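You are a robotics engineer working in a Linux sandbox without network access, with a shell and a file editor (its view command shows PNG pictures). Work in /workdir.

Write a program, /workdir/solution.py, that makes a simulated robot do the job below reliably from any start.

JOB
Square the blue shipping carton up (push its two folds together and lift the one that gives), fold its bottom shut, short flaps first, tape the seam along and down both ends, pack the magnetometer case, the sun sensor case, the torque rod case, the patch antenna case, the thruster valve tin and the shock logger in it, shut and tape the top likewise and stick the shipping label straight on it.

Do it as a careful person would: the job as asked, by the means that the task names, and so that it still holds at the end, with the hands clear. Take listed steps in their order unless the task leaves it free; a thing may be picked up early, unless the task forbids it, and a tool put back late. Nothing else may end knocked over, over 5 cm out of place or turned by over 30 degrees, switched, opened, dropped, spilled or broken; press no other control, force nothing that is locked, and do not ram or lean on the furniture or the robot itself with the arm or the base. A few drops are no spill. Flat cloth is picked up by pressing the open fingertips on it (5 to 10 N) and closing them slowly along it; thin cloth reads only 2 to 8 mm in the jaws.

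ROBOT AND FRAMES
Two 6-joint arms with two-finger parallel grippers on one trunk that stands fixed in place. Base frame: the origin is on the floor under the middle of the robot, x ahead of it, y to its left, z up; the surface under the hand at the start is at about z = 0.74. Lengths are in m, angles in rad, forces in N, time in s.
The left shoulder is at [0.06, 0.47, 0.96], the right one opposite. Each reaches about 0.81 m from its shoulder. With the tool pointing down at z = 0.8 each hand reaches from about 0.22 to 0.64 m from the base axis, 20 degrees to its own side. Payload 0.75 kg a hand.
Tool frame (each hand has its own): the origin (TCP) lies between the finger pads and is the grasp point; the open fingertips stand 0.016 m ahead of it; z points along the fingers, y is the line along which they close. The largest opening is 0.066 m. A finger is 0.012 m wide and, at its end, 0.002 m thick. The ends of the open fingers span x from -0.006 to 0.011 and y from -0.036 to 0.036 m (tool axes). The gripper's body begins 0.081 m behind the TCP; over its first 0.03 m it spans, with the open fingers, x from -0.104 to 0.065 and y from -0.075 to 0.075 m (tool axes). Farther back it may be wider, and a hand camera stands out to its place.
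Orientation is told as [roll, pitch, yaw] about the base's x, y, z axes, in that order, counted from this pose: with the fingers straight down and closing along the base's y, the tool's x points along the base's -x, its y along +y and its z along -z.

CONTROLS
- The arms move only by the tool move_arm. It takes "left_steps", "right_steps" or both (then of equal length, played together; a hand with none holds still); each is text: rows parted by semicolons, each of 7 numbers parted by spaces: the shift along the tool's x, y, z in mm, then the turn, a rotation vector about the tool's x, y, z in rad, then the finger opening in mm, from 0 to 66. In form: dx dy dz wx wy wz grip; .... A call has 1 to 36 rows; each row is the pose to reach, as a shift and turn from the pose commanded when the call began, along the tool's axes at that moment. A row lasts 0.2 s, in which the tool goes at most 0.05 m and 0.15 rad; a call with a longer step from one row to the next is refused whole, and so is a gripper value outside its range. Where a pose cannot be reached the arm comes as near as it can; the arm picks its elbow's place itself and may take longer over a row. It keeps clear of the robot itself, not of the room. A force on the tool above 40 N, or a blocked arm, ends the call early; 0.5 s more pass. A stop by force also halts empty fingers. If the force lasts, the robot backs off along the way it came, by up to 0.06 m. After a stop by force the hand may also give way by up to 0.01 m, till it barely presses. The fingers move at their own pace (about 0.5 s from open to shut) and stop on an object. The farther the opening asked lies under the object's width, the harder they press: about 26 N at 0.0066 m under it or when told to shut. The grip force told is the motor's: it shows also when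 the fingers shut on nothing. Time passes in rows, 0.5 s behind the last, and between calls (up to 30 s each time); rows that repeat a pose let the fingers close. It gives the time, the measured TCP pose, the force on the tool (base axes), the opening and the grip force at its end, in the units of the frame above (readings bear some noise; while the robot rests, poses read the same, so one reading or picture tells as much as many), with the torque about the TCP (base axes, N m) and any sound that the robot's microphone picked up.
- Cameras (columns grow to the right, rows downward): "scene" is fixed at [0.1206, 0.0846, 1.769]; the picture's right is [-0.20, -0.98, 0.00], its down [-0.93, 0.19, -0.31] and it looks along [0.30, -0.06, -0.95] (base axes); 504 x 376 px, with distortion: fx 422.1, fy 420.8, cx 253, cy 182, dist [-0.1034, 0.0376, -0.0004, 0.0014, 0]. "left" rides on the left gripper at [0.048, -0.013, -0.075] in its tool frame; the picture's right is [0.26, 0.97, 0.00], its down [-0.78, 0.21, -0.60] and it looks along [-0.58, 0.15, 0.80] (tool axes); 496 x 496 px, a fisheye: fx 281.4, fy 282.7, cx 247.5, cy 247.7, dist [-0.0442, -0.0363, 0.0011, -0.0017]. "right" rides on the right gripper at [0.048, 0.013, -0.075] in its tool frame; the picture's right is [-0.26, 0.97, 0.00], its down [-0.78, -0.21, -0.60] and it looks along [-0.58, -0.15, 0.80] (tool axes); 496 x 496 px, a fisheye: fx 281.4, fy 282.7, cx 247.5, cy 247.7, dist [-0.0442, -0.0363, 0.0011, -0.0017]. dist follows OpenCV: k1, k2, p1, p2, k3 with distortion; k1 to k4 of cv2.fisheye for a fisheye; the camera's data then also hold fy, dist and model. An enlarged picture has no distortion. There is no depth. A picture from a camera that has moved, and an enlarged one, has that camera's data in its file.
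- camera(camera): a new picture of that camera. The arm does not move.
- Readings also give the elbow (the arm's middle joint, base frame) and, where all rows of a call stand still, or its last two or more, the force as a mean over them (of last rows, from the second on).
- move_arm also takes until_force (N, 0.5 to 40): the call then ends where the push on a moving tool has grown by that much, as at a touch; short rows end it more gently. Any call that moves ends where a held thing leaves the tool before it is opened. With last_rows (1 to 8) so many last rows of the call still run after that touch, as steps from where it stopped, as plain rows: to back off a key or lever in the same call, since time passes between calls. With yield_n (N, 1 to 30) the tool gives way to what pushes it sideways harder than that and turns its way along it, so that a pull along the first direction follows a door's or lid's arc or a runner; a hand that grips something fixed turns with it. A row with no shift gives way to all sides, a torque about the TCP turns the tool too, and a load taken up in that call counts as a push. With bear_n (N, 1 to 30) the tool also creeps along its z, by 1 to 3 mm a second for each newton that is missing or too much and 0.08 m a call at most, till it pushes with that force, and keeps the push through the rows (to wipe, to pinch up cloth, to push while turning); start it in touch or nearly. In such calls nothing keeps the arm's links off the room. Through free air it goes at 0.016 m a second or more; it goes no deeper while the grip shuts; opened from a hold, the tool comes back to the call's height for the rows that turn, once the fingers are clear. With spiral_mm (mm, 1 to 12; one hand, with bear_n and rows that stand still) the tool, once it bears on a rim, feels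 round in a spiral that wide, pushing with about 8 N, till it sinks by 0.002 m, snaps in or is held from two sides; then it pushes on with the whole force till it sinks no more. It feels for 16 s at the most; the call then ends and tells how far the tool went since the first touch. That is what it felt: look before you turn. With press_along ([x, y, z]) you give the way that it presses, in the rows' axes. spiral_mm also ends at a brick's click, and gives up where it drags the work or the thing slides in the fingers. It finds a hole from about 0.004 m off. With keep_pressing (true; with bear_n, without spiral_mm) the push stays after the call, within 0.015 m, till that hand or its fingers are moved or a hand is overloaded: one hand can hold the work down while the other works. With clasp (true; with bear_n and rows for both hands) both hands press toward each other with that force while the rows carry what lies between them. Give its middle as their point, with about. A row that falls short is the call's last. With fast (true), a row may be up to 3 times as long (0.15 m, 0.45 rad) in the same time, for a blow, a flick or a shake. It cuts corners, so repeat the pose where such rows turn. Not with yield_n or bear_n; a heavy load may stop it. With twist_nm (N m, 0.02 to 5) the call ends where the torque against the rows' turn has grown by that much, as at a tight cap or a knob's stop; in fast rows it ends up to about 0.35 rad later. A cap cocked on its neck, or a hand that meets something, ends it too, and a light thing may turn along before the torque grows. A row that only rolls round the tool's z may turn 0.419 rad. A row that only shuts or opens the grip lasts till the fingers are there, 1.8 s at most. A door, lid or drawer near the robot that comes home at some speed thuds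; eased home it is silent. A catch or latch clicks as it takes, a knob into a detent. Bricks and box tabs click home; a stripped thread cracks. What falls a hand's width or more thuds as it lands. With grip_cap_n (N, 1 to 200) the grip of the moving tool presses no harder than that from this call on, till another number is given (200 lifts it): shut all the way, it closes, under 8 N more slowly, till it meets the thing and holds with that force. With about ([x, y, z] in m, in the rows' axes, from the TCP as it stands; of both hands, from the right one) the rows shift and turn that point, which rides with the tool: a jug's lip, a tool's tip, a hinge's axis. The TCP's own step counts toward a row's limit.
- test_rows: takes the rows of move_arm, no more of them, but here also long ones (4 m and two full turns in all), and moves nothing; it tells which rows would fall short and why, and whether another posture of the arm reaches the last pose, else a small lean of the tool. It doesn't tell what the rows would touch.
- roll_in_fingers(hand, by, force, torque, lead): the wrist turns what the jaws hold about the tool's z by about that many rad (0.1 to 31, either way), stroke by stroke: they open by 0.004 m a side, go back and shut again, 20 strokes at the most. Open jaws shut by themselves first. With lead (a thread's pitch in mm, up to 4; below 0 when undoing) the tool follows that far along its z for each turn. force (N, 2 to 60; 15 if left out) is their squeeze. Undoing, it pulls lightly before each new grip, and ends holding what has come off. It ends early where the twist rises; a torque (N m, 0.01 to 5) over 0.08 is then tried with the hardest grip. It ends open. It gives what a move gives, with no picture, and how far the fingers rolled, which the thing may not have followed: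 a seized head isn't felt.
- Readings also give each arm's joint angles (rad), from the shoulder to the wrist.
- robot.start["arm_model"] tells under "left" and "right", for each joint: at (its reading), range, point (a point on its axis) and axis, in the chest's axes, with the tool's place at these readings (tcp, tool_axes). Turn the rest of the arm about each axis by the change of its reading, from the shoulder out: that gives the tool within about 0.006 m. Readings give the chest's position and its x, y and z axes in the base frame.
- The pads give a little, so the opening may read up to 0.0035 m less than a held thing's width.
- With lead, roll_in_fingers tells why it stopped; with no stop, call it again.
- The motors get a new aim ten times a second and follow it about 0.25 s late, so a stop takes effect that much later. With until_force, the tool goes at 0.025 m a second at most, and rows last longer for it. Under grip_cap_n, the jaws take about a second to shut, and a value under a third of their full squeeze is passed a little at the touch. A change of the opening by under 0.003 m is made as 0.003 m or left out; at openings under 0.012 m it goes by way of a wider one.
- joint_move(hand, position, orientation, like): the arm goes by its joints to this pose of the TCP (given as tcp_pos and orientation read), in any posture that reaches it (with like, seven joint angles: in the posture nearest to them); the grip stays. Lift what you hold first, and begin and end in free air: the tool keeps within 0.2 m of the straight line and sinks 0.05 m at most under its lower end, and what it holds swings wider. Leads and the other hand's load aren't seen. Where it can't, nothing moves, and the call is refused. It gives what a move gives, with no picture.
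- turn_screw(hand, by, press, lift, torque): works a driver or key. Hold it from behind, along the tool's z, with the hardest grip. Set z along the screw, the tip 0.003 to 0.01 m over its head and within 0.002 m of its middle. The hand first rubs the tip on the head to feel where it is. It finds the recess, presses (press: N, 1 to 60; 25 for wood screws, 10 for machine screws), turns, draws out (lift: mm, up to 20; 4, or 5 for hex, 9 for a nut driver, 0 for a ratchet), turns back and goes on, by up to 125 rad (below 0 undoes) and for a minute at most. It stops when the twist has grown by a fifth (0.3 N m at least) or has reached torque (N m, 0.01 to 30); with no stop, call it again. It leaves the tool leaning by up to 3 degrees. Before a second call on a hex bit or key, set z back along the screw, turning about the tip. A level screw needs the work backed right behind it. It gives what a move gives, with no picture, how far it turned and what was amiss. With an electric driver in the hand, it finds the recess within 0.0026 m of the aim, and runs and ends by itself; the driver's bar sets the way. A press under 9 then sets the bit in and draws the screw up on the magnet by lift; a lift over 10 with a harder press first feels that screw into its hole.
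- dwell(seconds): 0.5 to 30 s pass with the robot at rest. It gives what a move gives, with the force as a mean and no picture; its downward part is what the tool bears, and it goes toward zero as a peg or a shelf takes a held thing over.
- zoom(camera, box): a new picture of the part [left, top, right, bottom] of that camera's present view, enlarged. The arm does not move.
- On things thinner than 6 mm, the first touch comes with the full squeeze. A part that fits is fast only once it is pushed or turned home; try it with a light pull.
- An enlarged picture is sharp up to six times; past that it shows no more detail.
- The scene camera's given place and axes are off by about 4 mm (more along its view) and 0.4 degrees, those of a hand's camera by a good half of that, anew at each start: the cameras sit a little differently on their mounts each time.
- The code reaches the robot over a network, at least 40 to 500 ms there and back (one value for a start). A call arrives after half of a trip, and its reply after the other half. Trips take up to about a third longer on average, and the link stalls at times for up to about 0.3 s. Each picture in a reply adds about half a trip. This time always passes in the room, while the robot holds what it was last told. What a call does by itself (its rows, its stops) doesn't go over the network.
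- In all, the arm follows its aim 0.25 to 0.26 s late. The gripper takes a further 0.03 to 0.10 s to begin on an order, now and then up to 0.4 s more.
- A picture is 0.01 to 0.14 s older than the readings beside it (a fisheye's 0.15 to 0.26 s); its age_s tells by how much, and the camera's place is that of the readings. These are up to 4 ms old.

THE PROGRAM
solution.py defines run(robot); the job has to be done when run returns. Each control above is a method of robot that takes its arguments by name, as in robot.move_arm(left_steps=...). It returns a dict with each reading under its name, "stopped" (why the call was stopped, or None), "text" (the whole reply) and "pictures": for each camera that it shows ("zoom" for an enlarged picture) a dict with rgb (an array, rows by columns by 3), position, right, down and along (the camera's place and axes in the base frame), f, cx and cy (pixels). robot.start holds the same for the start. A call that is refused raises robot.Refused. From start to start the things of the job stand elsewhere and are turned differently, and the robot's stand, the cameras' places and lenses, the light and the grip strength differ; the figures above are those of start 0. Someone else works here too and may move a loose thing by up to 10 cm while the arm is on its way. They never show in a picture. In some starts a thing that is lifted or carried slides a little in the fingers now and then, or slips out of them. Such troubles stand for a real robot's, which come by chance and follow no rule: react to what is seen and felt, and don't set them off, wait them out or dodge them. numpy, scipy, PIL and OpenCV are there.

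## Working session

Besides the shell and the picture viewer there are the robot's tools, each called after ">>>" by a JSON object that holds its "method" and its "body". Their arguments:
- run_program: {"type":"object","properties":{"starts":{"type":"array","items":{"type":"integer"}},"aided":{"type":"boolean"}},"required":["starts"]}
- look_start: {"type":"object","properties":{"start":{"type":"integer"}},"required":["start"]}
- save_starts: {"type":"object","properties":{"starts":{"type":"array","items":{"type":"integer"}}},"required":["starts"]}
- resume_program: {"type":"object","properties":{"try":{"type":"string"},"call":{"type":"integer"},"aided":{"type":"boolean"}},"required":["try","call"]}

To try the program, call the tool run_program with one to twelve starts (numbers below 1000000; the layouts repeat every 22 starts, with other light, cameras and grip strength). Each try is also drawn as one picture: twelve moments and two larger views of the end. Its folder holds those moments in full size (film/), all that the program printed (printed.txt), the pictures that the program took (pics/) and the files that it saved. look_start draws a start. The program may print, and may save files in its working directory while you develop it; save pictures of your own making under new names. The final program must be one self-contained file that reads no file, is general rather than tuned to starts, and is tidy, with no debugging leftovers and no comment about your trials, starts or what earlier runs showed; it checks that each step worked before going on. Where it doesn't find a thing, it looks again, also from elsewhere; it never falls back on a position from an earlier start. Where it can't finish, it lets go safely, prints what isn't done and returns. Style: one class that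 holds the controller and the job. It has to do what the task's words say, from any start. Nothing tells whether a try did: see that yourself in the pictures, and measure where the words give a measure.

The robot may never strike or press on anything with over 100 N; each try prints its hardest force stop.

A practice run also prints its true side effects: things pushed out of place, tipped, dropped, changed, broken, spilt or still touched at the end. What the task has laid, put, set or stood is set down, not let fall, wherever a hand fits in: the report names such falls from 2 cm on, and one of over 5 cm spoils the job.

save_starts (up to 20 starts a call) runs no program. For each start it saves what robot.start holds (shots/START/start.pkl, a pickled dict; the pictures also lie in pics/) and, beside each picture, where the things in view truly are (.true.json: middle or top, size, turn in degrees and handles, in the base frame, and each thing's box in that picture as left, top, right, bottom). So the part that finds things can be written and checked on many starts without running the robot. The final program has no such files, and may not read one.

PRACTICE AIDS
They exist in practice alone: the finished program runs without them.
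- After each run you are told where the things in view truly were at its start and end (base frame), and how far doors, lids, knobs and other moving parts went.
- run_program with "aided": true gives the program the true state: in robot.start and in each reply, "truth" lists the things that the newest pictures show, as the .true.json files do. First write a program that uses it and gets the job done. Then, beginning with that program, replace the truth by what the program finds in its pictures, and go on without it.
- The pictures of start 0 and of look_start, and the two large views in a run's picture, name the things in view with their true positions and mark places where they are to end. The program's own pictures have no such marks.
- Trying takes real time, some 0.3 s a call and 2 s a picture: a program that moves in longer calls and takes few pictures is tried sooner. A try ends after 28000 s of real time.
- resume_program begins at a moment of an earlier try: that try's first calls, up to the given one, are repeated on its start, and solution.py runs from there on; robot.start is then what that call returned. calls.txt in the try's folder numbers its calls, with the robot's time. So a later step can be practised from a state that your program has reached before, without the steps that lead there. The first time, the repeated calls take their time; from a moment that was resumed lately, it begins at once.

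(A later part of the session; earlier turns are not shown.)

```bash
cd /workdir/src; cat 30_motion.py 80_job.py y.py yr.py mk.sh
```

```text
class Packer:
    """The controller and the job."""

    def __init__(self, robot):
        self.robot, self.reading, self.heard, self.stopped = robot, robot.start, [], None
        self.lenses = robot.start["pictures"]
        self.mounts = {hand: inverse(self.read_pose(hand)) @ camera_pose(self.lenses[hand]) for hand in HANDS}

        # The estimate, its covariance, and for each thing that lies about the pose from which its part is counted.
        self.state = np.zeros(sum(len(spread) for spread in SPREADS.values()))
        self.doubt = np.diag(np.concatenate(list(SPREADS.values())) ** 2)
        self.base = {}
        self.fixtures = {"platform": PLATFORM, "table": box((0.7, 0, TABLE - 0.1), (1.1, 2.4, 0.2))}
        self.edge, self.gun_place, self.lower_flaps, self.fallen = WORKTOP[0][0], None, 0, set()

        # For each hand: its last command, the joint angles meant by that, and the way each joint last turned.
        self.sent, self.joints, self.side = {}, {}, {}
        self.parks = {hand: self.parking(hand, side) for hand, side in SIDES}
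        self.grip, self.load = dict.fromkeys(HANDS, OPEN), dict.fromkeys(HANDS, NO_LOAD)

        # For each hand what it holds, by name and as balls; for each such thing the hand's pose on it, and its place.
        self.holding, self.held = dict.fromkeys(HANDS), {hand: [] for hand in HANDS}
        self.holds, self.taken_from = {GUN: GUN_HOLD}, {}

        # What planning has chosen: how easy its last choice is, and how the hands are held at the folds and the label.
        self.ease, self.stance, self.skew, self.amends, self.peeled = 0, {}, 0, pose(), None
        self.random = np.random.default_rng(0)
        for hand in HANDS:
            self.hold_still(hand)

    # ------------------------------------------------------------ moving

    def call(self, control, **arguments):
        """Use a control of the robot, and keep its readings and the sounds that it tells of."""
        reply = getattr(self.robot, control)(**arguments)
        if "left_tcp_pos" in reply:
            self.reading = reply
        self.heard += re.findall(r"\b(?:rip|snap|thud)\b", reply["text"])
        return reply

    def read_pose(self, hand):
        R = Rotation.from_euler("xyz", self.reading[hand + "_orientation"]).as_matrix() @ FINGERS_DOWN
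        return backed(pose(self.reading[hand + "_tcp_pos"], R), -TIP)

    def read_joints(self, hand):
        q = np.delete(self.reading[hand + "_joint angles"], 2) * JOINT_SIGN[hand]
        exact = solve(hand, self.read_pose(hand), q)
        return q if exact is None else exact

    def hold_still(self, hand):
        """Command the hand to stay where it is, so that the pose that further rows start from is known."""
        q = self.joints[hand] = self.read_joints(hand)
        self.side[hand] = np.zeros(6)
        self.sent[hand] = forward(hand, q + drag(hand, q, self.side[hand], self.load[hand]))
        T = backed(self.sent[hand], TIP)
        self.call("joint_move", hand=hand, position=T[:3, 3].tolist(),
                  orientation=Rotation.from_matrix(T[:3, :3] @ FINGERS_DOWN).as_euler("xyz").tolist(),
                  like=np.insert(q * JOINT_SIGN[hand], 2, 0).tolist())

    def offsets(self, hand):
        """By how much the joints' true angles differ from their readings."""
        return self.state[PART["zero", hand]] + self.state[PART["play", hand]]

    def at(self, hand):
        """Where the hand truly is."""
        return forward(hand, self.read_joints(hand) + self.offsets(hand))

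    def aim(self, hand):
        """Where the hand was last told to be."""
        return forward(hand, self.joints[hand] + self.offsets(hand))

    def lag(self, hand):
        """How far something holds the fingertips off their aim."""
        return self.at(hand)[:3, 3] - self.aim(hand)[:3, 3]

    def gap(self, hand):
        return self.reading[hand + "_finger_gap"]

    def send(self, rows, **options):
        """Play rows of (joint angles, opening) for one hand or both. Tells whether they ran to their end."""
        aims = {}
        for hand in rows:
            aims[hand] = [(self.sent[hand], self.grip[hand])]
            for q, opening in rows[hand]:
                self.side[hand] = np.clip(self.side[hand] + (q - self.joints[hand]) / 0.0015, -1, 1)
                self.joints[hand], self.grip[hand] = q, opening
                aims[hand].append((forward(hand, q + drag(hand, q, self.side[hand], self.load[hand])), opening))
        fine = {hand: [] for hand in rows}
        for i in range(len(aims[hand]) - 1):
            steps = [apart(backed(a[i][0], TIP), backed(a[i + 1][0], TIP)) for a in aims.values()]
            parts = 1 + int((np.array(steps) / (0.048, 0.145)).max())
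            for hand, a in aims.items():
                fine[hand] += [(blend(a[i][0], a[i + 1][0], (k + 1) / parts), a[i + 1][1]) for k in range(parts)]
        for first in range(0, len(fine[hand]), 36):
            text = {}
            for hand in rows:
                origin, lines = inverse(backed(self.sent[hand], TIP)), []
                for T, opening in fine[hand][first:first + 36]:
                    step = origin @ backed(T, TIP)
                    numbers = [*step[:3, 3] * 1000, *rotvec(step[:3, :3]), min(opening, OPEN) * 1000]
                    lines.append(" ".join(f"{n:.5f}" for n in numbers))
                    self.sent[hand] = T
                text[hand + "_steps"] = "; ".join(lines)
            reply = self.call("move_arm", **text, **options)
            self.stopped, short = reply["stopped"], "out of reach" in reply["text"]
            for hand in HANDS if self.stopped else rows if short else ():
                self.hold_still(hand)
            for hand, name in self.holding.items():
                if name and ("left the tool" in str(self.stopped) if name == LABEL else self.gap(hand) < 0.008):
                    self.lose(hand)
            if self.stopped or short:
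                return False
        return True

    def move(self, paths, speed=0.15, rest=0, **options):
        """Lead one hand or both through key poses, each a pose or a pair of pose and opening."""
        keys = {}
        for hand, path in paths.items():
            keys[hand] = [(self.aim(hand), self.grip[hand])]
            for key in path if isinstance(path, list) else [path]:
                keys[hand].append(key if isinstance(key, tuple) else (key, keys[hand][-1][1]))
        rows = {hand: [(self.joints[hand], None)] for hand in paths}
        for i in range(len(keys[hand]) - 1):
            steps = np.array([apart(k[i][0], k[i + 1][0]) for k in keys.values()])
            parts = 1 + int((steps / (0.2 * speed, min(0.125, 1.2 * speed))).max())
            for part in range(parts):
                goals = {hand: self.joints_for(hand, blend(k[i][0], k[i + 1][0], (part + 1) / parts), rows[hand][-1][0])
                         for hand, k in keys.items()}
                shoulder = max(abs(q[1] - rows[hand][-1][0][1]) for hand, q in goals.items())
                for hand, q in goals.items():
                    between = np.linspace(rows[hand][-1][0], q, 2 + int(shoulder / (0.4 * speed + 0.002)))
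                    rows[hand] += [(q, keys[hand][i + 1][1]) for q in between[1:]]
        return self.send({hand: r[1:] + r[-1:] * rest for hand, r in rows.items()}, **options)

    def joints_for(self, hand, T, near):
        """What the joints have to read for the hand to be at a pose, or as near as it gets to one just out of reach."""
        T = shifted(T, unit(SHOULDER[hand] - backed(T, HAND)[:3, 3]) * np.clip(0.004 - spare_reach(hand, T), 0, 0.008))
        q = solve(hand, T, near + self.offsets(hand))
        if q is None:
            raise Failed(f"the {hand} hand can't reach {np.round(T[:3, 3], 2)}")
        return q - self.offsets(hand)

    def pressing(self, hand, T, force):
        """The aim that makes the soft arm push with a force while its fingertips are at a pose."""
        q = solve(hand, T, self.posture(hand))
        if q is None:
            return T
        _, points, axes = chain(hand, q)
        return forward(hand, q + COMPLIANCE * (np.cross(T[:3, 3] - points, force) * axes).sum(1))

    def set_grip(self, openings, **options):
        return self.send({hand: [(self.joints[hand], g)] * 3 for hand, g in openings.items()}, **options)

    def hold(self, hand, name, hold):
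        """Note that a hand, at a pose in a thing's frame, has taken that thing up."""
        self.holding[hand], self.holds[name] = name, hold
        self.held[hand] = [balls_round(placed(inverse(hold), SHAPES[name]))]
        self.taken_from.setdefault(name, self.where(name))
        del self.base[name]

    def lose(self, hand):
        """Note that what a hand held has slipped out, and break the step off."""
        name = self.holding[hand]
        self.expect(name, resting_on(self.at(hand) @ inverse(self.holds[name]), self.taken_from[name]))
        self.fallen.add(name)
        self.let_go(hand, 0.04)
        raise Failed(f"the {name} slipped out of the {hand} hand")

    def let_go(self, hand, opening):
        self.taken_from.pop(self.holding[hand], None)
        self.holding[hand], self.held[hand], self.load[hand] = None, [], NO_LOAD
        self.set_grip({hand: opening}, grip_cap_n=200)

    # ------------------------------------------------------------ finding a way

    def surroundings(self, *but):
        """The boxes of all that is known to stand about, save the things named."""
        return np.vstack([boxes for name, boxes in self.fixtures.items() if name not in but]
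                         + [self.boxes(name) for name in self.base if name not in but])

    def posture(self, hand):
        """The true joint angles that the arm was last told to take."""
        return self.joints[hand] + self.offsets(hand)

    def room(self, hand, *but, opening=None, laden=True):
        """A function of the arm's joint angles: its gap to all but the things named. An arm named counts as parked."""
        boxes, other = self.surroundings(*but), OTHER[hand]
        posture = self.parks[other] if other in but else self.posture(other)
        other = arm_balls(other, posture, self.grip[other], *self.held[other])

        def gap(q):
            balls = arm_balls(hand, q, self.grip[hand] if opening is None else opening, *self.held[hand] * laden)
            return min(clearance(balls, boxes), (cdist(balls[:, :3], other[:, :3]) - balls[:, 3:] - other[:, 3]).min())
        return gap

    def way(self, hand, goal, opening, margin):
        """The shortest clear way to some joint angles that is found among postures round its two ends."""
        start, gap = self.posture(hand), self.room(hand, opening=opening)
        ends = [(forward(hand, q), q, gap(q)) for q in (start, goal)]

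        def clear(q):
            T = forward(hand, q)
            needed = min(margin, *[own - 0.004 + 6 * margin * np.dot(apart(T, end), (1, 0.1)) for end, _, own in ends])
            return joint_room(q) > 0.03 and gap(q) > needed

        def stops():
            for end, q, _ in ends:
                for by in (0.06, 0.12, 0.2):
                    for T in (backed(end, by), shifted(end, UP * by), shifted(backed(end, by), UP * by)):
                        yield solve(hand, T, q)
            for _ in range(60):
                q = start + (goal - start) * self.random.random()
                q[:3] += (self.parks[hand] - q)[:3] * self.random.random(3) ** 2
                yield q + self.random.normal(0, 0.2, 6)

        nodes, checked, more = [start, goal], {}, stops()
        while True:
            cost = cdist(np.multiply(nodes, SWING), np.multiply(nodes, SWING)) + 0.05
            for pair, good in checked.items():
                cost[pair] *= good
            before, route = dijkstra(cost, indices=0, return_predecessors=True)[1], [1]
            while route[0] > 0:
                route.insert(0, before[route[0]])
            if route[0] < 0:
                fresh = [q for q in more if q is not None and clear(q)]
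                if not fresh:
                    return None
                nodes += fresh
                continue
            for pair in zip(route, route[1:]):
                if pair not in checked:
                    checked[pair] = all(map(clear, np.linspace(*[nodes[i] for i in pair], 3 + int(cost[pair] / 0.02))))
                if not checked[pair]:
                    break
            else:
                return [nodes[i] for i in route]

    def travel(self, hand, goal, opening=None, near=None, speed=0.2):
        """Take the hand through free air to a pose or to joint angles."""
        q = goal if np.ndim(goal) == 1 else solve(hand, goal, near)
        opening = self.grip[hand] if opening is None else opening
        for _ in range(3):
            ways = (self.way(hand, q, opening, margin) for margin in (0.035, 0.025, 0.018, 0.012) if q is not None)
            way = next(filter(None, ways), None)
            if not way:
                raise Failed(f"there is no clear way for the {hand} hand")
            self.forget(("play", hand))
            rows = []
            for a, b in zip(way, way[1:]):
                poses = [forward(hand, between) for between in np.linspace(a, b, 9)]
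                parts = 1 + int(8 * (np.array(list(map(apart, poses, poses[1:]))) / (0.2 * speed, 0.65 * speed)).max())
                rows += [(between - self.offsets(hand), opening) for between in np.linspace(a, b, parts + 1)[1:]]
            if self.send({hand: rows}) and np.abs(self.read_joints(hand) - self.joints[hand]).max() < 1:
                return
            if self.stopped:
                break
            self.hold_still(hand)
        raise Failed(f"the {hand} hand was stopped on its way")

    def parking(self, hand, side):
        """Joint angles with which an arm is folded up at its side, and hides little from the scene camera."""
        eye = camera_pose(self.lenses[SCENE])[:3, 3]
        rays = unit(level_grid((0.27, -0.62), (0.75, 0.53), 0.03, TABLE).reshape(-1, 1, 3) - eye)

        def hidden(q):
            balls = arm_balls(hand, q, OPEN)
            return (np.linalg.norm(np.cross(rays, balls[:, :3] - eye), axis=2) < balls[:, 3]).any(1).mean()

        return min((vec(side * turn, -0.75, 2.2, 0, 1.55, 0) for turn in (1, 1.5)), key=lambda q: hidden(q) // 0.02)

    def park(self, *hands):
        """Take arms to their sides, out of the way and out of the scene camera's view."""
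        for hand in hands:
            if np.abs(self.joints[hand] - self.parks[hand]).max() > 0.2:
                self.travel(hand, self.parks[hand])

    def easiest(self, what, choices, paths, *but, least=0, most=0.9, **hand_as):
        """Of several choices the one whose paths, given for each hand, are easiest; the earlier of equal ones.

        Gives that choice and, for each hand, the joint angles to begin with; self.ease tells how easy it is.
        """
        gaps = {hand: self.room(hand, *HANDS, *but, **hand_as) for hand in HANDS}
        self.ease, best = least, None
        for choice in choices:
            if self.ease >= most:
                break
            tried = {hand: rehearse(hand, poses, gaps[hand], least=self.ease) for hand, poses in paths(choice).items()}
            ease = min(most, *[ease for ease, _ in tried.values()])
            if ease > self.ease * (1.05 if best else 1):
                self.ease, best = ease, (choice, {hand: q for hand, (_, q) in tried.items()})
        if not best:
            raise Failed(f"there is no room to {what}")
        return best

    def ease_of(self, *searches, most=0.9):
        """How easy the hardest of several things is, each given as the choices and paths for easiest()."""
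        try:
            for choices, paths, opening in searches:
                self.easiest("", choices, paths, CARTON, opening=opening, most=most)
                most = self.ease
        except Failed:
            return 0
        return most

    # ------------------------------------------------------------ the job

    def shut_and_tape(self):
        """Fold the upper flaps, the short ones first, and tape them, going on from where they are seen to be."""
        half_done = [(a, 88, b, 88) for a, b in ((0, 0), (48, 48), (90, 48), (48, 90)) if self.short_flaps_shut()]
        self.see_carton(self.flaps(), *half_done, (0, 0, 0, 0))
        if not self.short_flaps_shut():
            self.fold_short_flaps()
        if self.flaps()[::2].max() < 20:
            self.slide_open(ASLANT, self.ease_of_taping)
        elif (ease := self.ease_of_taping(self.where(CARTON))) < 0.4:
            self.look_round()
            if better := [spot for spot in self.rated(self.spots(ASLANT), self.ease_of_taping) if spot[1] > ease + 0.2]:
                self.slide_shut(better)
        if self.flaps().min() > 76 and len(self.bare_seam()) < 8:
            self.hold_beside_seam()
        else:
            self.fold_long_flaps()
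        self.take_gun()
        self.lay_tape()

    def turn_over(self):
        """Stand the carton on its taped bottom, if possible where it is easy to pack."""
        if not self.lower_flaps:
            self.lower_flaps = SQUARE
            self.expect_carton(self.where(CARTON) @ rolled(180), (90, 0, 0, 0, 0))
        self.make_room()
        self.stand_up(lambda T, most: max(min(most, 0.25), self.ease_of_packing(T, most)))

    def clear_hands(self):
        """Draw the hands back from what they touch, lay down what they hold, and park them."""
        for hand in sorted(HANDS, key=lambda hand: bool(self.holding[hand])):
            name, T = self.holding[hand], self.at(hand)
            if not name and self.reading[hand + "_grip_force"] > 5:
                self.let_go(hand, self.gap(hand) + 0.015)
            path = [T, backed(T, 0.008), shifted(backed(T, 0.012), UP * 0.06)]
            if T[2, 3] < 1 and rehearse(hand, path, start=self.posture(hand))[0]:
                self.move({hand: path}, 0.06)
            if name == GUN:
                self.lift_gun()
                self.put_gun_back()
            elif name in ITEMS:
                self.put_aside(hand)
            self.park(hand)

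    def attempt(self, step, *arguments):
        """Do a step. After a mishap, clear the hands and begin it anew. Tells whether it got done."""
        for again in range(4):
            try:
                if again:
                    self.clear_hands()
                step(*arguments)
                return True
            except (Failed, self.robot.Refused, LookupError, ValueError, cv2.error) as mishap:
                print(f"Mishap: {mishap}.")
        return False

    def steps(self):
        """The job, as (what it is in words, the step, its arguments)."""
        return [("check the arms by their cameras", self.calibrate), ("find the things", self.survey),
                ("make room", self.make_room), ("square the carton up", self.square_up),
                ("stand it bottom up", self.stand_up), ("shut and tape its bottom", self.shut_and_tape),
                ("put the tape gun down", self.return_gun), ("turn the carton over", self.turn_over),
                *[("pack the " + name, self.pack, name) for name in ITEMS],
                ("shut and tape the top", self.shut_and_tape), ("put the tape gun back", self.return_gun),
                ("lay the label on", self.lay_label), ("press its end on", self.smooth_label),
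                ("see that the label is straight", self.check_label)]

    def do_job(self):
        """Do the steps in their order, up to one that fails; a tape gun that is astray doesn't hold up the rest."""
        undone, stuck = [], False
        for words, step, *arguments in self.steps():
            if stuck or not self.attempt(step, *arguments):
                undone.append(words)
                stuck = stuck or step != self.return_gun
        if self.holding[RIGHT] == LABEL:
            self.attempt(self.return_label)
        self.attempt(self.clear_hands)
        print(f"Not done: {'; '.join(undone)}." if undone else "The carton is packed, taped and labelled.")


def run(robot):
    Packer(robot).do_job()
def run(robot, first=0, load=None, last=99):
    def go(s):
        for i, (words, *step) in list(enumerate(s.steps()))[first:last + 1]:
            print('==', i, words); ok = s.attempt(*step); s.told(); s.checkpoint('s%d' % i)
            if not ok:
                print('NOT DONE', words); builtins.print('NOT DONE', words)
                if step[0] != s.return_gun: break
            if i in (4, 6, 7, 15): T = s.where(CARTON); print('NOTE %.2f,%.2f,%d' % (*T[:2, 3], round(math.degrees(azimuth(T[:3, 0])))), '')
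            if i == 13: s.park(*HANDS)
            if i in (6, 13, 15, 18): s.shot('p%02d' % i, SCENE, s.where(CARTON)[:3, 3] + UP * 0.04, 0.17)
        s.attempt(s.clear_hands)
    stages(robot, go, load=load)

_run = run
def run(robot):
    for f in sorted(glob.glob('/workdir/runs/*/s[0-9]*.pkl'))[::-1]:
        d = pickle.load(open(f, 'rb'))
        if 'last' in d and np.allclose(d['last'][1:], np.r_[robot.start['left_tcp_pos'], robot.start['right_tcp_pos']], atol=0.002) and -1 < robot.start['time'] - d['last'][0] < 12:
            k = int(re.search(r's(\d+).pkl', f).group(1)); return _run(robot, k + 1, 's%d' % k, k + MORE)
    builtins.print('no checkpoint')
#!/bin/bash
cd /workdir/src; cat [0-8][0-9]_*.py dev.py tr.py "$@" > ../solution.py
```

```bash
cd /workdir/src; cat 40_seeing.py 60_flaps.py
```

```text
    # ------------------------------------------------------------ seeing

    def forget(self, key, spread=None, value=0):
        """Begin anew with one part of the estimate."""
        part = PART[key]
        self.state[part] = value
        self.doubt[part], self.doubt[:, part] = 0, 0
        self.doubt[part, part] = np.diag(np.square(SPREADS[key] if spread is None else spread))

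    def expect(self, name, T, shift=0.03, turn=0.3):
        """Take a thing to lie at about this pose, unsure only of its place and its turn on the level."""
        self.base[name] = T
        self.forget(name, vec(shift, shift, 5 * EXACT, EXACT, EXACT, EXACT if name == TIN else turn))

    def where(self, name, state=None):
        """A thing's pose, as the estimate has it."""
        change, T = (self.state if state is None else state)[PART[name]], self.base[name]
        return shifted(turned(T, change[3:], T[:3, 3]), change[:3])

    def boxes(self, name, state=None, seen=False):
        """A thing's boxes, or those of them whose outline is looked for."""
        T = self.where(name, state)
        if name != CARTON:
            return placed(T, (OUTLINES if seen else SHAPES)[name])
        shear, *upper = (self.state if state is None else state)[PART[FOLDS]]
        boxes = placed(T, carton_boxes(shear, upper, self.lower_flaps))
        boxes[:, 0, 2] += TABLE - corners(boxes)[..., 2].min() + T[2, 3] - self.base[name][2, 3]
        return boxes

    def touches_table(self, hand):
        """Correct the estimate by the hand's lower fingertip lying on the table, unless it is too far off for that."""
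        T, points, axes = chain(hand, self.read_joints(hand) + self.offsets(hand))
        tip = min(apply(T, np.outer((-1, 1), (0, self.gap(hand) / 2 + 0.002, 0))), key=lambda p: p[2])
        if abs(TABLE - tip[2]) < 0.007:
            slope = np.zeros(len(self.state))
            slope[PART["zero", hand]] = slope[PART["play", hand]] = np.cross(axes, tip - points)[:, 2]
            gain = self.doubt @ slope / (slope @ self.doubt @ slope + 0.0003 ** 2)
            self.state += gain * (TABLE - tip[2])
            self.doubt -= np.outer(gain, slope @ self.doubt)

    def true_camera(self, view, state):
        """The pose that the camera of a view truly had, and how the estimate shifts and turns that."""
        camera, T, frame = view["camera"], view["told"], view["told"][:3, :3]
        effect = np.zeros((6, len(state)))
        if camera != SCENE:
            q = view["joints"] + state[PART["zero", camera]] + state[PART["play", camera]]
            hand, points, axes = chain(camera, q)
            T = hand @ inverse(forward(camera, view["joints"])) @ T
            frame = T[:3, :3]
            by_joints = np.c_[np.cross(axes, T[:3, 3] - points), axes].T
            effect[:, PART["zero", camera]] = effect[:, PART["play", camera]] = by_joints
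        effect[:, PART["mount", camera]] = np.kron(np.eye(2), frame)
        mount = state[PART["mount", camera]]
        return T @ pose(mount[:3], rot(mount[3:])), effect

    def view(self, camera, points=None, margin=0.03):
        """An enlarged picture that takes in these points, or all there is to see."""
        lens = self.lenses[camera]
        size = np.array(lens["rgb"].shape[1::-1])
        low, high = np.zeros(2), size - 1.0
        if camera != SCENE:
            self.call("dwell", seconds=0.5)
        if points is not None:
            T = camera_pose(lens) if camera == SCENE else self.at(camera) @ self.mounts[camera]
            p = apply(inverse(T), np.reshape(points, (-1, 3)))
            pixels = lens_pixels(lens, (p[:, None] + CORNERS * (margin, margin, 0)).reshape(-1, 3))
            middle, half = (pixels.min(0) + pixels.max(0)) / 2, np.maximum(np.ptp(pixels, axis=0) / 2, size / 14)
            low, high = np.clip(middle - half, 0, size - 41), np.clip(middle + half, 40, size - 1)
        picture = self.call("zoom", camera=camera, box=[int(v) for v in (*low, *high)])["pictures"]["zoom"]
        view = dict(camera=camera, rgb=picture["rgb"], told=camera_pose(picture), f=picture["f"],
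                    centre=vec(picture["cx"], picture["cy"]), joints=camera in HANDS and self.read_joints(camera))
        view["pose"] = self.true_camera(view, self.state)[0]
        body = {hand: arm_balls(hand, self.read_joints(hand) + self.offsets(hand), self.gap(hand), *self.held[hand])
                for hand in HANDS}
        if camera != SCENE:
            body[camera] = body[camera][:2 * len(FINGER)]
        balls = np.vstack(list(body.values()))
        cubes = np.concatenate([balls[:, None, :3], view["pose"][:3, :3].T * balls[:, 3, None, None]], axis=1)
        view["hidden"] = silhouette(view, cubes)
        return view

    def fit(self, name, view, reach, shown=0.35):
        """Lay a thing's outline, of which at least some share has to be shown, on a view.

        Gives the share of it that fits, the estimate and that one's doubt.
        """
        free = np.r_[PART[name], PART[FOLDS]] if name == CARTON else np.r_[PART[name]]
        view, state, like = dict(view), self.state.copy(), likeness(name, view)
        if name in ITEMS or (name, view["camera"]) == (GUN, SCENE):
            before_it = self.boxes(CARTON)[slice(None) if view["camera"] == SCENE else UPPER_FLAPS]
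            view["hidden"] = view["hidden"] | silhouette(view, grown(before_it, 0.003))
        if name == GUN and self.where(GUN)[2, 2] < -0.5:
            view["hidden"], shown = view["hidden"] | silhouette(view, placed(self.where(GUN), GUN_PLATE)), shown * 0.7
        known = np.linalg.inv(self.doubt)
        for reach in np.geomspace(max(reach, 0.004), 0.003, 3 + int(reach ** 0.5 * 25)):
            view["pose"], effect = self.true_camera(view, state)
            boxes = self.boxes(name, state, True)
            edge, share, normals = rim(view, boxes)
            if len(edge) < 12:
                return 0, self.state, self.doubt
            points = rim_points(boxes, edge, share)
            local = apply(inverse(view["pose"]), points)
            pixel = local[:, 2] / view["f"]
            miss, in_sight = find_edges(view, like, project(view, points), normals, np.maximum(reach / pixel, 3))
            found, miss = np.isfinite(miss), np.nan_to_num(miss) * pixel
            across = np.c_[normals, -(normals * local[:, :2]).sum(1) / local[:, 2]] @ view["pose"][:3, :3].T
            slope = -np.c_[across, np.cross(points - view["pose"][:3, 3], across)] @ effect
            for i in free[np.diag(self.doubt)[free] > 2 * EXACT ** 2]:
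                nudged = self.boxes(name, state + 1e-5 * (np.arange(len(state)) == i), True)
                slope[:, i] = ((rim_points(nudged, edge, share) - points) * across).sum(1) / 1e-5
            noise, step = np.hypot(0.0015, pixel) + (reach - 0.003) / 2, np.zeros(len(state))
            for _ in range(4):
                weight = found / noise ** 2 / (1 + ((miss - slope @ step) / np.maximum(reach / 3, pixel)) ** 2)
                sureness = known + slope.T * weight @ slope
                step = np.linalg.solve(sureness, slope.T @ (weight * miss) + known @ (self.state - state))
            state += step
        fits = found & (np.abs(miss - slope @ step) < 0.0015 + pixel)
        return fits.sum() / max(in_sight.sum(), shown * len(edge)), state, np.linalg.inv(sureness)

    def close_up(self, name, camera, reach):
        return self.view(camera, corners(self.boxes(name)), reach + 0.01)

    def see(self, name, camera=SCENE, reach=0.03):
        """Look at a thing that is about where it is taken to be. Tells whether it was seen there."""
        share, state, doubt = self.fit(name, self.close_up(name, camera, reach), reach)
        if share >= ENOUGH:
            self.state, self.doubt = state, doubt
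        return share >= ENOUGH

    def looks_like(self, name, points, camera=SCENE, margin=0.03):
        """How much each of some points looks like a thing, from 0 to 1, in a new picture."""
        view = self.view(camera, points, margin)
        return sample(likeness(name, view), project(view, points))

    def gaze(self, hand, point, distance, lean, roll):
        """Joint angles at which the hand's camera has a point ahead of the fingers; lean is outward and sideways."""
        out = unit((point - SHOULDER[hand]) * (1, 1, 0))
        along = unit(out * math.tan(lean[0]) + np.cross(UP, out) * math.tan(lean[1]) - UP)
        T = facing(point - along * distance, along, x=-rot(UP * roll) @ out)
        return solve(hand, T @ pose((-0.03, 0, 0)))

    def look_from_above(self, hand, point, distance, lean=(0.2, 0), roll=0.0):
        """Bring the hand's camera over a point, leaning outward as far as the reach needs. Tells whether it could."""
        gap = self.room(hand)
        for further, more in itertools.product((0, 0.06, 0.12), (0, 0.2, 0.4, 0.6, -0.3)):
            q = self.gaze(hand, point, distance + further, (lean[0] + more, lean[1]), roll)
            if q is not None and gap(q) > 0.04:
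                self.travel(hand, q)
                return True
        return False

    def scan(self, camera, area, side=0.55):
        """Views of an area of the table, given by two corners, tile by tile."""
        counts = np.ceil(np.ptp(area, axis=0) / side).astype(int)
        size = np.ptp(area, axis=0) / counts
        tiles = [area[0] + size * index + np.outer((0, 1), size) for index in np.ndindex(*counts)]
        return [(self.view(camera, corners(box((*tile.mean(0), TABLE + 0.04), (*size, 0.08))), 0.05), tile)
                for tile in tiles]

    def could_lie(self, name, point):
        """Tells whether a point is on the table and, for a thing to be packed, not in another or behind the board."""
        taken = clearance(vec(*point, 0.003)[None], self.surroundings(name, "clutter")) < 0
        return point[0] > self.edge and not (name in ITEMS and (taken or self.screens(BOARD, point)))

    def seek(self, name, scan):
        """Try the places in a scan that look most like a thing. Tells whether it is at one of them."""
        fits = [(ENOUGH, self.state.copy(), self.doubt.copy(), self.base[name])]
        turns = np.radians({CARTON: np.arange(-48, 49, 3), GUN: np.arange(0, 360, 4), LABEL: np.arange(-60, 61, 5),
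                            BOARD: np.arange(-30, 31, 2), TIN: [0]}.get(name, np.arange(0, 180, 10)))
        self.loosen(name)
        camera, places = scan[0][0]["camera"], []
        for T in ways_to_lie(name) if name in self.fallen else [self.where(name)]:
            self.expect(name, T)
            for view, tile in scan:
                found = likely_places(view, likeness(name, view), self.boxes(name, seen=True), T[:3, 3], tile, turns)
                places += [(score, pose((x, y, T[2, 3]), rot(UP * turn) @ T[:3, :3])) for score, x, y, turn in found
                           if self.could_lie(name, vec(x, y, T[2, 3]))]
        reach = 0.015 if camera in HANDS else 0.012 if name in (CARTON, GUN) else 0.008
        for _, T in sorted(places, key=lambda place: -place[0])[:4]:
            self.expect(name, T, 0.015, 0.15)
            view = self.close_up(name, camera, reach)
            fits.append((*self.fit(name, view, reach, 0.35 if name == CARTON else 0.8), T))
            if fits[-1][0] > (0.8 if name in self.fallen else ENOUGH):
                break
        share, self.state, self.doubt, self.base[name] = max(fits, key=lambda fit: fit[0])
        if share > ENOUGH:
            self.fallen.discard(name)
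        return share > ENOUGH

    def find(self, name, area, scan=None):
        """Search an area for a thing: with the scene camera, with the arms out of its way, and from the hands."""
        if self.seek(name, scan or self.scan(SCENE, area)):
            return
        free = [hand for hand in HANDS if not self.held[hand] and np.linalg.norm(self.lag(hand)) < 0.015]
        self.park(*free, *[hand for hand in HANDS if self.holding[hand] in ITEMS])
        if self.seek(name, self.scan(SCENE, area, 0.35)):
            return
        points = level_grid(np.maximum(area[0], (self.edge, -1)) + 0.04, area[1], 0.11, TABLE).reshape(-1, 3)
        for point in sorted(points, key=lambda point: math.dist(point[:2], np.mean(area, 0))):
            for hand in sorted(free, key=lambda hand: math.dist(SHOULDER[hand], point))[:1]:
                self.park(*[other for other in free if other != hand])
                nearer = point + unit((SHOULDER[hand] - point) * (1, 1, 0)) * 0.06
                if self.look_from_above(hand, nearer, 0.25) and self.seek(name, self.scan(hand, around(point, 0.07))):
                    return self.park(hand)
        self.park(*free)
        if not self.seek(name, self.scan(SCENE, WORKTOP)):
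            raise Failed(f"the {name} is nowhere to be seen")

    def screens(self, name, point):
        """Tells whether a thing is in the way of the scene camera's view of a point."""
        sight = beads((point, camera_pose(self.lenses[SCENE])[:3, 3], 0.015))
        return name in self.base and clearance(sight, self.boxes(name)) < 0

    def check_place(self, name, surely=False):
        """Make sure of where a thing is, which someone may have moved. Tells whether it is where it was.

        Unless it has to be sure, a thing behind the carton is left to be looked at by the hand that takes it.
        """
        T = self.where(name)
        self.loosen(name, 0.005, 0.05)
        excused = name in (*ITEMS, GUN) and not surely and self.screens(CARTON, T[:3, 3])
        if name in self.fallen or not (self.see(name, SCENE, 0.012) or excused):
            self.find(name, around(T[:3, 3], 0.25 if name == GUN and GUN in self.fallen else 0.15))
        return not self.has_moved(name, T)

    def expect_carton(self, T, folds, spread=STANDING):
        """Guess at the carton's pose and its folds' angles. Flaps that have never been folded stand quite straight."""
        straight = np.r_[False, np.abs(folds[1:]) < 15]
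        self.expect(CARTON, T, 0.02, 0.1)
        self.forget(FOLDS, np.where(straight, 0.02, spread), np.where(straight, 0, np.radians(folds)))

    def see_guesses(self, guesses, spread=STANDING):
        """Find the carton by the best of some guesses at its pose and at the angles of its shear and upper flaps."""
        fits = []
        for search in (0, 0.15, 0.3):
            view = self.view(SCENE, [T[:3, 3] for T, _ in guesses], max(0.24, search + 0.09))
            for T, folds in guesses:
                self.expect_carton(T, folds, spread)
                if search:
                    self.seek(CARTON, [(view, around(T[:3, 3], search))])
                fits.append((*self.fit(CARTON, view, 0.01 if search else 0.025), self.base[CARTON]))
                if fits[-1][0] > 0.78:
                    break
            share, self.state, self.doubt, self.base[CARTON] = max(fits, key=lambda fit: fit[0])
            if share > 0.7:
                return
        self.check_place(CARTON)

    def look_round(self):
        """Make sure of where the loose things lie."""
        names = [name for name in (*ITEMS, GUN) if name in self.base]
        view = self.view(SCENE, [self.where(name)[:3, 3] for name in names], 0.1)
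        for name in names:
            self.loosen(name, 0.003, 0.03)
            if self.fit(name, view, 0.008)[0] < ENOUGH:
                self.check_place(name)

    def loosen(self, name, shift=0.03, turn=0.3):
        """Allow that a thing has shifted and turned on the level."""
        T = self.where(name)
        self.expect(name, pose((*T[:2, 3], self.base[name][2, 3]), T[:3, :3]), shift, turn)

    def find_carton(self):
        """Find the flat carton and the board behind it. All else is not known yet, and counts as a low layer."""
        self.fixtures["clutter"] = box((0.7, 0, TABLE), (1, 2.4, 0.11))
        self.park(*sorted(HANDS, key=lambda hand: abs(self.at(hand)[1, 3]), reverse=True))
        whole = self.view(SCENE, corners(box((0.5, 0, TABLE), (0.75, 1, 0))))
        self.forget(FOLDS, [0.003] + [EXACT] * 4, (rad(2), 0, 0, 0, 0))
        self.expect(CARTON, facing((0.4, 0, TABLE), (-1, 0, 0), x=(0, 1, 0)))
        middle = np.array(((0.25, -0.35), (0.65, 0.2)))
        self.find(CARTON, middle, [(whole, middle)])
        behind = np.array(((0.55, -0.35), (0.9, 0.35)))
        self.expect(BOARD, pose((*behind.mean(0), TABLE + HEIGHTS[BOARD])))
        if not (self.seek(BOARD, [(whole, behind)]) or self.seek(BOARD, self.scan(SCENE, behind))):
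            del self.base[BOARD]

    def calibrate(self):
        """Learn where the joints' zero points truly are from each hand's views of the flat carton."""
        self.find_carton()
        for hand, side in SIDES:
            seen = 0
            for along, distance, lean, roll in ((0.05, 0.26, (0.3, 0), 0.9), (0.12, 0.17, (0.1, 0.5), -0.3),
                                                (0, 0.18, (0.7, 0), 0), (0.08, 0.2, (0.2, -0.5), 1.3)):
                point = apply(self.where(CARTON), (along * side, 0, 0))
                if self.look_from_above(hand, point, distance, (lean[0], lean[1] * side), roll * side):
                    seen += (self.see(CARTON, hand, 0.035)
                             or not self.check_place(CARTON) and self.see(CARTON, hand, 0.035))
            self.park(hand)
            if not seen:
                raise Failed(f"the {hand} hand's camera doesn't show the carton")

    def find_edge(self):
        """Find the table's near edge with the scene camera or, if an arm hides it from that, from a hand."""
        for camera, y in ((SCENE, 0), (LEFT, 0.35), (RIGHT, -0.38)):
            if camera == SCENE or self.look_from_above(camera, vec(0.3, y, TABLE), 0.25, (0, 0)):
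                view = self.view(camera, EDGE_STRIP[::20, ::20])
                edge = table_edge(dict(view, hidden=view["hidden"] | silhouette(view, self.boxes(CARTON))))
                self.park(*HANDS)
                if edge:
                    return edge
        raise Failed("the table's edge is nowhere to be seen")

    def survey(self):
        """Find all else that the job needs."""
        self.edge = self.find_edge()
        for names, area in ((ITEMS, ((0.22, -0.25), (0.74, 0.6))), ((GUN, LABEL), ((0.32, -0.68), (0.82, -0.2)))):
            scan = self.scan(SCENE, area)
            for name in names:
                self.expect(name, pose((*np.mean(area, 0), TABLE + HEIGHTS[name])))
                self.find(name, area, scan)
        self.fixtures["feeder"] = placed(self.where(LABEL), FEEDER)
        del self.fixtures["clutter"]

    def approach(self, name, plan):
        """Bring hands near a thing, as plan() gives their joint angles and openings, and see that it is still there."""
        for _ in range(4):
            goals = plan()
            for hand, (q, opening) in goals.items():
                self.travel(hand, q, opening)
            before = self.where(name)
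            self.loosen(name, 0.004, 0.03)
            seen = [self.see(name, hand, 0.01) for hand in goals]
            if (any(seen) or self.see(name, SCENE, 0.01)) and not self.has_moved(name, before):
                return
            self.park(*goals)
            self.check_place(name, surely=True)
        raise Failed(f"the {name} isn't where it was seen")

    def has_moved(self, name, before, by=0.014):
        return name in self.fallen or np.dot(apart(before, self.where(name)), (1, 0.05)) > by

    # ------------------------------------------------------------ folding the flaps

    def flaps(self):
        """The upper flaps' angles in degrees: long, short, long, short."""
        return np.degrees(self.state[PART[FOLDS]][1:])

    def short_flaps_shut(self):
        return self.flaps()[1::2].min() > 76

    def at_short_flap(self, hand, T, angle, lean, out=0.0):
        """The inner finger of an open hand on the short flap on its side, and the way in which that flap gives."""
        inward = T[:3, 0] * (-1 if hand == LEFT else 1)
        along, onward = [inward * math.sin(a) + UP * math.cos(a) for a in (rad(angle), rad(angle + 90))]
        tip = T[:3, 3] - inward * (LENGTH + CARD) / 2 + UP * HINGE[1] + along * 0.05 - onward * (0.003 + out)
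        H = pointing(tip, inward, np.interp(angle, (0, 70), (42, 33)), y=T[:3, 0])
        H = H @ pose((0, 0.03 if hand == LEFT else -0.03, 0), rot((0, rad(lean), 0)))
        return H, onward

    def short_flap_path(self, hand, T, lean):
        return ([self.at_short_flap(hand, T, 0, lean, 0.035)[0]]
                + [self.at_short_flap(hand, T, angle, lean)[0] for angle in (0, 45, 90, 140)])

    def fold_short_flaps(self):
        """Push both short flaps in together, and hold them far past shut until they stay shut."""
        leans = {}

        def plan():
            goals = {}
            for hand in HANDS:
                leans[hand], q = self.easiest("fold the short flaps", (0, -12, 12, -24),
                                              lambda lean: {hand: self.short_flap_path(hand, self.where(CARTON), lean)},
                                              CARTON, opening=0.06)
                goals[hand] = q[hand], 0.06
            return goals

        def push(angles, share, out=0.0, speed=0.06):
            paths = {hand: [] for hand in HANDS}
            for hand, angle in itertools.product(HANDS, angles):
                H, onward = self.at_short_flap(hand, self.where(CARTON), angle, leans[hand], out)
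                paths[hand].append(self.pressing(hand, H, onward * share * np.interp(angle, (0, 120, 136), (0, 5, 9))))
            return self.move(paths, speed)

        for seconds in (15, 30, 30):
            self.approach(CARTON, plan)
            if push(range(0, 137, 8), 1):
                self.call("dwell", seconds=seconds)
            push(range(128, 70, -12), 0.3)
            out = self.where(CARTON)[:3, 0] * 0.012
            self.move({hand: [shifted(self.at(hand), out * side + UP * up) for up in (0.006, 0.09)]
                       for hand, side in SIDES}, 0.08)
            self.forget(FOLDS, value=np.radians((90, 0, 85, 0, 85)))
            self.park(*HANDS)
            self.see_carton((0, 85, 0, 85), (0, 55, 0, 55), (0, 0, 0, 0))
            if self.short_flaps_shut():
                return
        raise Failed("the short flaps don't stay shut")

    def at_long_flap(self, hand, T, angle, lean, out=0.0, along=0.03):
        """Shut fingers on the long flap that is the hand's own, and the way in which that flap gives."""
        inward = vec(0, 1 if hand == LEFT else -1, 0)
        radial, onward = [inward * math.sin(a) + UP * math.cos(a) for a in (rad(angle), rad(angle + 90))]
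        tip = (vec(along, 0, HINGE[0]) - inward * (WIDTH + CARD) / 2 + radial * np.interp(angle, (0, 90), (0.065, 0.05))
               - onward * (0.004 + out))
        H = pointing(tip, inward, np.interp(angle, (0, 90), (40, 30)), x=(1, 0, 0)) @ pitched(-lean)
        return T @ H, T[:3, :3] @ onward

    def straddle(self, T):
        """The left hand with a finger on each long flap, near their left ends."""
        return T @ pointing(vec(0.06, 0, TOP + 0.003), vec(-1, 0, 0), 40, x=(1, 0, 0))

    def beside_seam(self, T, choice):
        """The left hand on its own long flap, out of the tape gun's way."""
        along, turn = choice
        toward = heading(SQUARE + rad(turn))
        return T @ pointing(vec(along, -0.062, TOP + 0.003), toward, 40, x=toward)

    def long_flap_search(self, hand, T):
        """The choices, their paths and the opening with which a hand may fold its long flap."""
        def path(lean):
            poses = [self.at_long_flap(hand, T, *at)[0] for at in ((0, lean, 0.035), (45, lean), (90, lean))]
            return {hand: poses + [self.straddle(T) if hand == LEFT else shifted(poses[-1], -0.1 * T[:3, 0])]}

        return (25, 15, 35) if hand == LEFT else (0, -15, 15), path, 0

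    def fold_long_flaps(self):
        """Fold both long flaps together, and leave the left hand holding them down."""
        leans = {}

        def plan():
            goals = {}
            for hand in HANDS:
                choices, path, _ = self.long_flap_search(hand, self.where(CARTON))
                leans[hand], q = self.easiest("fold the long flaps", choices, path, CARTON, opening=0)
                goals[hand] = q[hand], 0
            return goals

        def pushing(hand, angle, force, along=0.03):
            H, onward = self.at_long_flap(hand, T, angle, leans[hand], along=along)
            return self.pressing(hand, H, onward * force)

        self.approach(CARTON, plan)
        T = self.where(CARTON)
        folding = {hand: [pushing(hand, angle, angle / 15) for angle in range(0, 91, 6)] for hand in HANDS}
        if not self.move(folding, 0.06):
            raise Failed("the long flaps don't fold")
        self.move({RIGHT: [pushing(RIGHT, 90, 4, along) for along in (-0.076, -0.07)]}, 0.05)
        first, turning = self.at_long_flap(LEFT, T, 90, leans[LEFT])[0], []
        for t in np.linspace(0.1, 1, 10):
            H = blend(first, self.straddle(T), t)
            H = shifted(H, UP * OPEN / 2 * t * abs(H[2, 1]))
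            turning.append((self.pressing(LEFT, H, -UP * (6 + 10 * t)), OPEN * t))
        self.move({LEFT: turning}, 0.05)
        self.move({RIGHT: shifted(self.at(RIGHT), UP * 0.08 + T[:3, 1] * 0.04)})
        self.forget(FOLDS, STANDING, np.radians([90] * 5))
        self.park(RIGHT)
        self.see_carton([90] * 4, (48, 90, 48, 90))
        if self.flaps()[::2].min() < 80:
            raise Failed("the long flaps aren't shut")
        if apart(T, self.where(CARTON))[1] > rad(7) and rehearse(RIGHT, self.stroke(self.where(CARTON)))[0] < 0.4:
            raise Failed("the carton has turned away")
```

```bash
cd /workdir; cat src/10_sight.py | sed -n 1,120p; cat dev/offl.py; ls runs | tail -30; ls runs/154_start198
```

```text
# ---------------------------------------------------------------- pictures
# A view is an enlarged picture, which has no distortion: rgb, the camera's pose, its focal length and its centre.

def camera_pose(picture):
    return pose(picture["position"], np.column_stack([picture[axis] for axis in ("right", "down", "along")]))


def project(view, points):
    """The pixels at which a view shows some points."""
    p = apply(inverse(view["pose"]), points)
    return view["centre"] + view["f"] * p[..., :2] / np.maximum(p[..., 2:], 0.004)


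def on_level(view, pixels, z):
    """The points at a height that a view shows at some pixels."""
    rays = np.c_[(np.reshape(pixels, (-1, 2)) - view["centre"]) / view["f"], np.ones(np.size(pixels) // 2)]
    rays, eye = rays @ view["pose"][:3, :3].T, view["pose"][:3, 3]
    return eye + rays * (z - eye[2]) / rays[:, 2:]


def lens_pixels(lens, p):
    """Where points, given in a camera's own axes, lie in its plain picture."""
    off = np.linalg.norm(p[:, :2], axis=1, keepdims=True) + 1e-9
    r = np.minimum(np.arctan2(off, p[:, 2:]), 1.1)
    if lens.get("model") != "fisheye":
        r = np.tan(r)
    k1, k2 = lens.get("dist", (0, 0))[:2]
    return vec(lens["cx"], lens["cy"]) + lens["f"] * p[:, :2] / off * r * (1 + k1 * r ** 2 + k2 * r ** 4)


def sample(image, pixels):
    at = np.asarray(pixels, np.float32).reshape(-1, pixels.shape[-2], 2)
    values = cv2.remap(image, at, None, cv2.INTER_LINEAR, borderMode=cv2.BORDER_REPLICATE)
    return values.reshape(pixels.shape[:-1] + image.shape[2:])


def filled(shape, outlines):
    """A mask in which the convex hull of each set of pixels is filled."""
    mask = np.zeros(shape, np.uint8)
    for outline in np.clip(outlines, -8000, 8000):
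        cv2.fillConvexPoly(mask, cv2.convexHull(np.round(outline * 8).astype(np.int32)), 255, shift=3)
    return mask


def silhouette(view, boxes):
    points = corners(boxes)
    ahead = (apply(inverse(view["pose"]), points)[..., 2] > 0.01).sum(1) >= 4
    return filled(view["rgb"].shape[:2], project(view, points[ahead]))


def out_of_sight(view, pixels):
    beyond = (pixels < 1) | (pixels > np.subtract(view["hidden"].shape[::-1], 2))
    return (sample(view["hidden"], pixels) > 0) | beyond.any(-1)


def rim(view, boxes, count=140):
    """Points on the outline of boxes: their edges, their shares along these, and their normals in the picture."""
    mask = silhouette(view, boxes)
    contours = cv2.findContours(mask, cv2.RETR_LIST, cv2.CHAIN_APPROX_NONE)[0]
    pixels = np.vstack([c[:, 0] for c in contours] + [np.zeros((2, 2))])
    pixels = pixels[::1 + len(pixels) // count]
    ends = corners(boxes)[:, EDGES].reshape(-1, 2, 3)
    a, b = project(view, ends).transpose(1, 0, 2)
    share = np.clip(((pixels[:, None] - a) * (b - a)).sum(2) / (((b - a) ** 2).sum(1) + 1e-9), 0, 1)
    miss = np.linalg.norm(a + share[..., None] * (b - a) - pixels[:, None], axis=2)
    edge = miss.argmin(1)
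    share = share[np.arange(len(edge)), edge]
    normal = unit((b - a)[edge, ::-1] * (1, -1) + 1e-9)
    across = sample(mask, pixels[:, None] + normal[:, None] * vec(-5, -2.5, 2.5, 5)[:, None]) > 127
    good = (across[:, :2] != across[:, 2:][:, ::-1]).all(1) & (across[:, 0] == across[:, 1]) & (miss.min(1) < 1.5)
    near, far = np.maximum(apply(inverse(view["pose"]), ends[edge])[..., 2].T, 0.004)
    share = share * near / (share * near + (1 - share) * far)
    return edge[good], share[good, None], (normal * np.where(across[:, :1], 1, -1))[good]


def rim_points(boxes, edge, share):
    ends = corners(boxes)[:, EDGES].reshape(-1, 2, 3)[edge]
    return ends[:, 0] * (1 - share) + ends[:, 1] * share


def find_edges(view, likeness, pixels, normals, reach):
    """How far along its normal each pixel is from where the likeness ends (or nan), and whether it is in sight."""
    step = np.maximum(reach / 10, 1)
    t = np.arange(-14, 15)
    at = pixels[:, None] + normals[:, None] * (step[:, None] * t)[..., None]
    like, colour, hidden = sample(likeness, at), sample(view["rgb"].astype(np.float32), at), out_of_sight(view, at)
    k, rows = np.arange(4, len(t) - 4), np.arange(len(pixels))
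    blind = hidden[:, k - 3] | hidden[:, k] | hidden[:, k + 3]
    drop = np.where(blind, 0, sum(like[:, k - j] - like[:, k + j] for j in (1, 2, 3)) / 3)
    best = (drop - 0.25 * np.abs(t[k]) * (step / reach)[:, None]).argmax(1)
    strip = colour[rows[:, None], k[best, None] + np.arange(-4, 5)]
    inner, outer = strip[:, :2].mean(1, keepdims=True), strip[:, -2:].mean(1, keepdims=True)
    cover = ((strip[:, 2:7] - outer) * (inner - outer)).sum(2) / (((inner - outer) ** 2).sum(2) + 1)
    offset = (t[k[best]] - 2.5 + np.clip(cover, 0, 1).sum(1)) * step
    return np.where(drop[rows, best] > 0.4, offset, np.nan), ~blind[:, len(k) // 2]


HUES = {CARTON: (210, 25), BOARD: (210, 25), GUN: (15, 30), TAPE: (30, 20), MAGNETOMETER: (137, 30),
        SUN_SENSOR: (48, 12), ROD: (260, 25), LOGGER: (23, 13)}  # each coloured thing's hue and its spread, in degrees


def circle(middle, radius):
    return middle + [radius * heading(turn) for turn in np.radians(np.arange(0, 360, 10))]


def tin_lids(view, image):
    """The middles of grey lids that bear the tin's white label, which shows more plainly than a lid's own edge."""
    z, light = TABLE + ITEMS[TIN][2], image.min(2)
    scale = view["f"] / math.dist(on_level(view, np.divide(light.shape[::-1], 2), z)[0], view["pose"][:3, 3])
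    fine, close, wide = [np.ones((1 + 2 * round(size * scale / 2),) * 2, np.uint8) for size in (0.004, 0.012, 0.04)]
    ground = cv2.morphologyEx(cv2.morphologyEx(light, cv2.MORPH_CLOSE, fine), cv2.MORPH_OPEN, wide)
    white = (light > 0.72 * cv2.dilate(light, close)) & (light > 1.35 * ground)
    for outline in cv2.findContours(np.uint8(white), cv2.RETR_LIST, cv2.CHAIN_APPROX_SIMPLE)[0]:
        middle, sides, _ = cv2.minAreaRect(np.float32(on_level(view, outline, z)[:, :2] * 1000))
        if np.allclose(sorted(sides), (24, 34), atol=4.5):
            middle = vec(*np.divide(middle, 1000), z)
            lid = sample(image, project(view, circle(middle, 0.022))) / np.percentile(sample(light, outline[:, 0]), 90)
            if 0.25 < np.median(lid.max(1)) < 0.58 and np.median(np.ptp(lid, axis=1)) < 0.2:
# offline: load a checkpoint into a Packer with no robot
import sys, pickle, glob, os
_src = ''.join(open(f).read() for f in sorted(glob.glob('/workdir/src/[0-8][0-9]_*.py'))) + open('/workdir/src/dev.py').read()
exec(_src)
import builtins; print = builtins.print
def load(path):
    s = Packer.__new__(Packer); s.__dict__.update(pickle.load(open(path, 'rb'))); return s
153_start187
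153_start227
154_start189
154_start190
154_start191
154_start192
154_start193
154_start194
154_start195
154_start196
154_start197
154_start198
154_start199
154_start200
155_start194
156_start194
157_start177
158_start180
159_start201
159_start202
159_start203
159_start204
159_start206
159_start207
159_start208
159_start209
159_start210
159_start211
159_start212
159_start213
calls.txt
edge.png
f0006_carton.png
f0007_instruction.png
f0010_carton.png
f0013_carton.png
f0016_carton.png
f0019_carton.png
f0023_carton.png
f0026_carton.png
f0029_carton.png
f0032_carton.png
f0037_magnetometer.png
f0038_sun.png
f0039_torque.png
f0040_patch.png
f0041_thruster.png
f0042_shock.png
f0044_tape.png
f0045_shipping.png
f0046_magnetometer.png
f0046_patch.png
f0046_shock.png
f0046_sun.png
f0046_tape.png
f0046_thruster.png
f0046_torque.png
f0049_patch.png
f0065_patch.png
f0066_carton.png
f0070_carton.png
f0072_carton.png
f0087_carton.png
f0091_carton.png
f0093_carton.png
f0105_carton.png
f0108_carton.png
f0110_magnetometer.png
f0110_patch.png
f0110_shock.png
f0110_sun.png
f0110_tape.png
f0110_thruster.png
f0110_torque.png
f0115_carton.png
f0117_carton.png
f0127_carton.png
f0128_carton.png
f0132_carton.png
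f0134_carton.png
f0141_carton.png
f0142_magnetometer.png
f0142_patch.png
f0142_shock.png
f0142_sun.png
f0142_tape.png
f0142_thruster.png
f0142_torque.png
f0146_carton.png
f0148_carton.png
f0158_carton.png
f0162_carton.png
f0164_carton.png
f0170_carton.png
f0171_tape.png
f0174_tape.png
f0183_tape.png
f0189_tape.png
f0202_tape.png
f0217_tape.png
f0233_carton.png
f0238_tape.png
f0245_tape.png
f0247_magnetometer.png
f0247_patch.png
f0247_shock.png
f0247_sun.png
f0247_tape.png
f0247_thruster.png
f0247_torque.png
f0248_magnetometer.png
f0248_patch.png
f0248_shock.png
f0248_sun.png
f0248_tape.png
f0248_thruster.png
f0248_torque.png
f0253_carton.png
f0255_carton.png
f0265_carton.png
f0266_magnetometer.png
f0266_patch.png
f0266_shock.png
f0266_sun.png
f0266_tape.png
f0266_thruster.png
f0266_torque.png
f0270_carton.png
f0272_carton.png
f0283_carton.png
f0284_magnetometer.png
f0284_patch.png
f0284_shock.png
f0284_sun.png
f0284_tape.png
f0284_thruster.png
f0284_torque.png
f0290_carton.png
f0292_carton.png
f0303_carton.png
f0304_magnetometer.png
f0307_magnetometer.png
f0312_carton.png
f0323_sun.png
f0326_sun.png
f0331_carton.png
f0342_torque.png
f0345_torque.png
f0350_carton.png
f0361_patch.png
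f0364_patch.png
f0369_carton.png
f0380_thruster.png
f0382_thruster.png
f0385_thruster.png
f0388_thruster.png
f0393_carton.png
f0404_shock.png
f0406_shock.png
f0407_shock.png
f0408_shock.png
f0411_shock.png
f0414_shock.png
f0419_carton.png
f0432_carton.png
f0436_carton.png
f0438_carton.png
f0445_carton.png
f0446_tape.png
f0450_carton.png
f0452_carton.png
f0462_carton.png
f0466_carton.png
f0468_carton.png
f0474_carton.png
f0475_tape.png
f0478_tape.png
f0487_tape.png
f0493_tape.png
f0505_tape.png
f0520_tape.png
f0537_carton.png
f0542_tape.png
f0549_tape.png
f0551_carton.png
f0554_shipping.png
f0562_shipping.png
f0582_carton.png
f0583_shipping.png
film
film.png
k0062_carton.png
k0321_carton.png
k0340_carton.png
k0359_carton.png
k0378_carton.png
k0402_carton.png
k0428_carton.png
k0561_shipping.png
log.txt
p06.png
p13.png
p15.png
p18.png
pics
printed.txt
s0.pkl
s1.pkl
s10.pkl
s11.pkl
s12.pkl
s13.pkl
s14.pkl
s15.pkl
s16.pkl
s17.pkl
s18.pkl
s2.pkl
s3.pkl
s4.pkl
s5.pkl
s6.pkl
s7.pkl
s8.pkl
s9.pkl
solution.py
```

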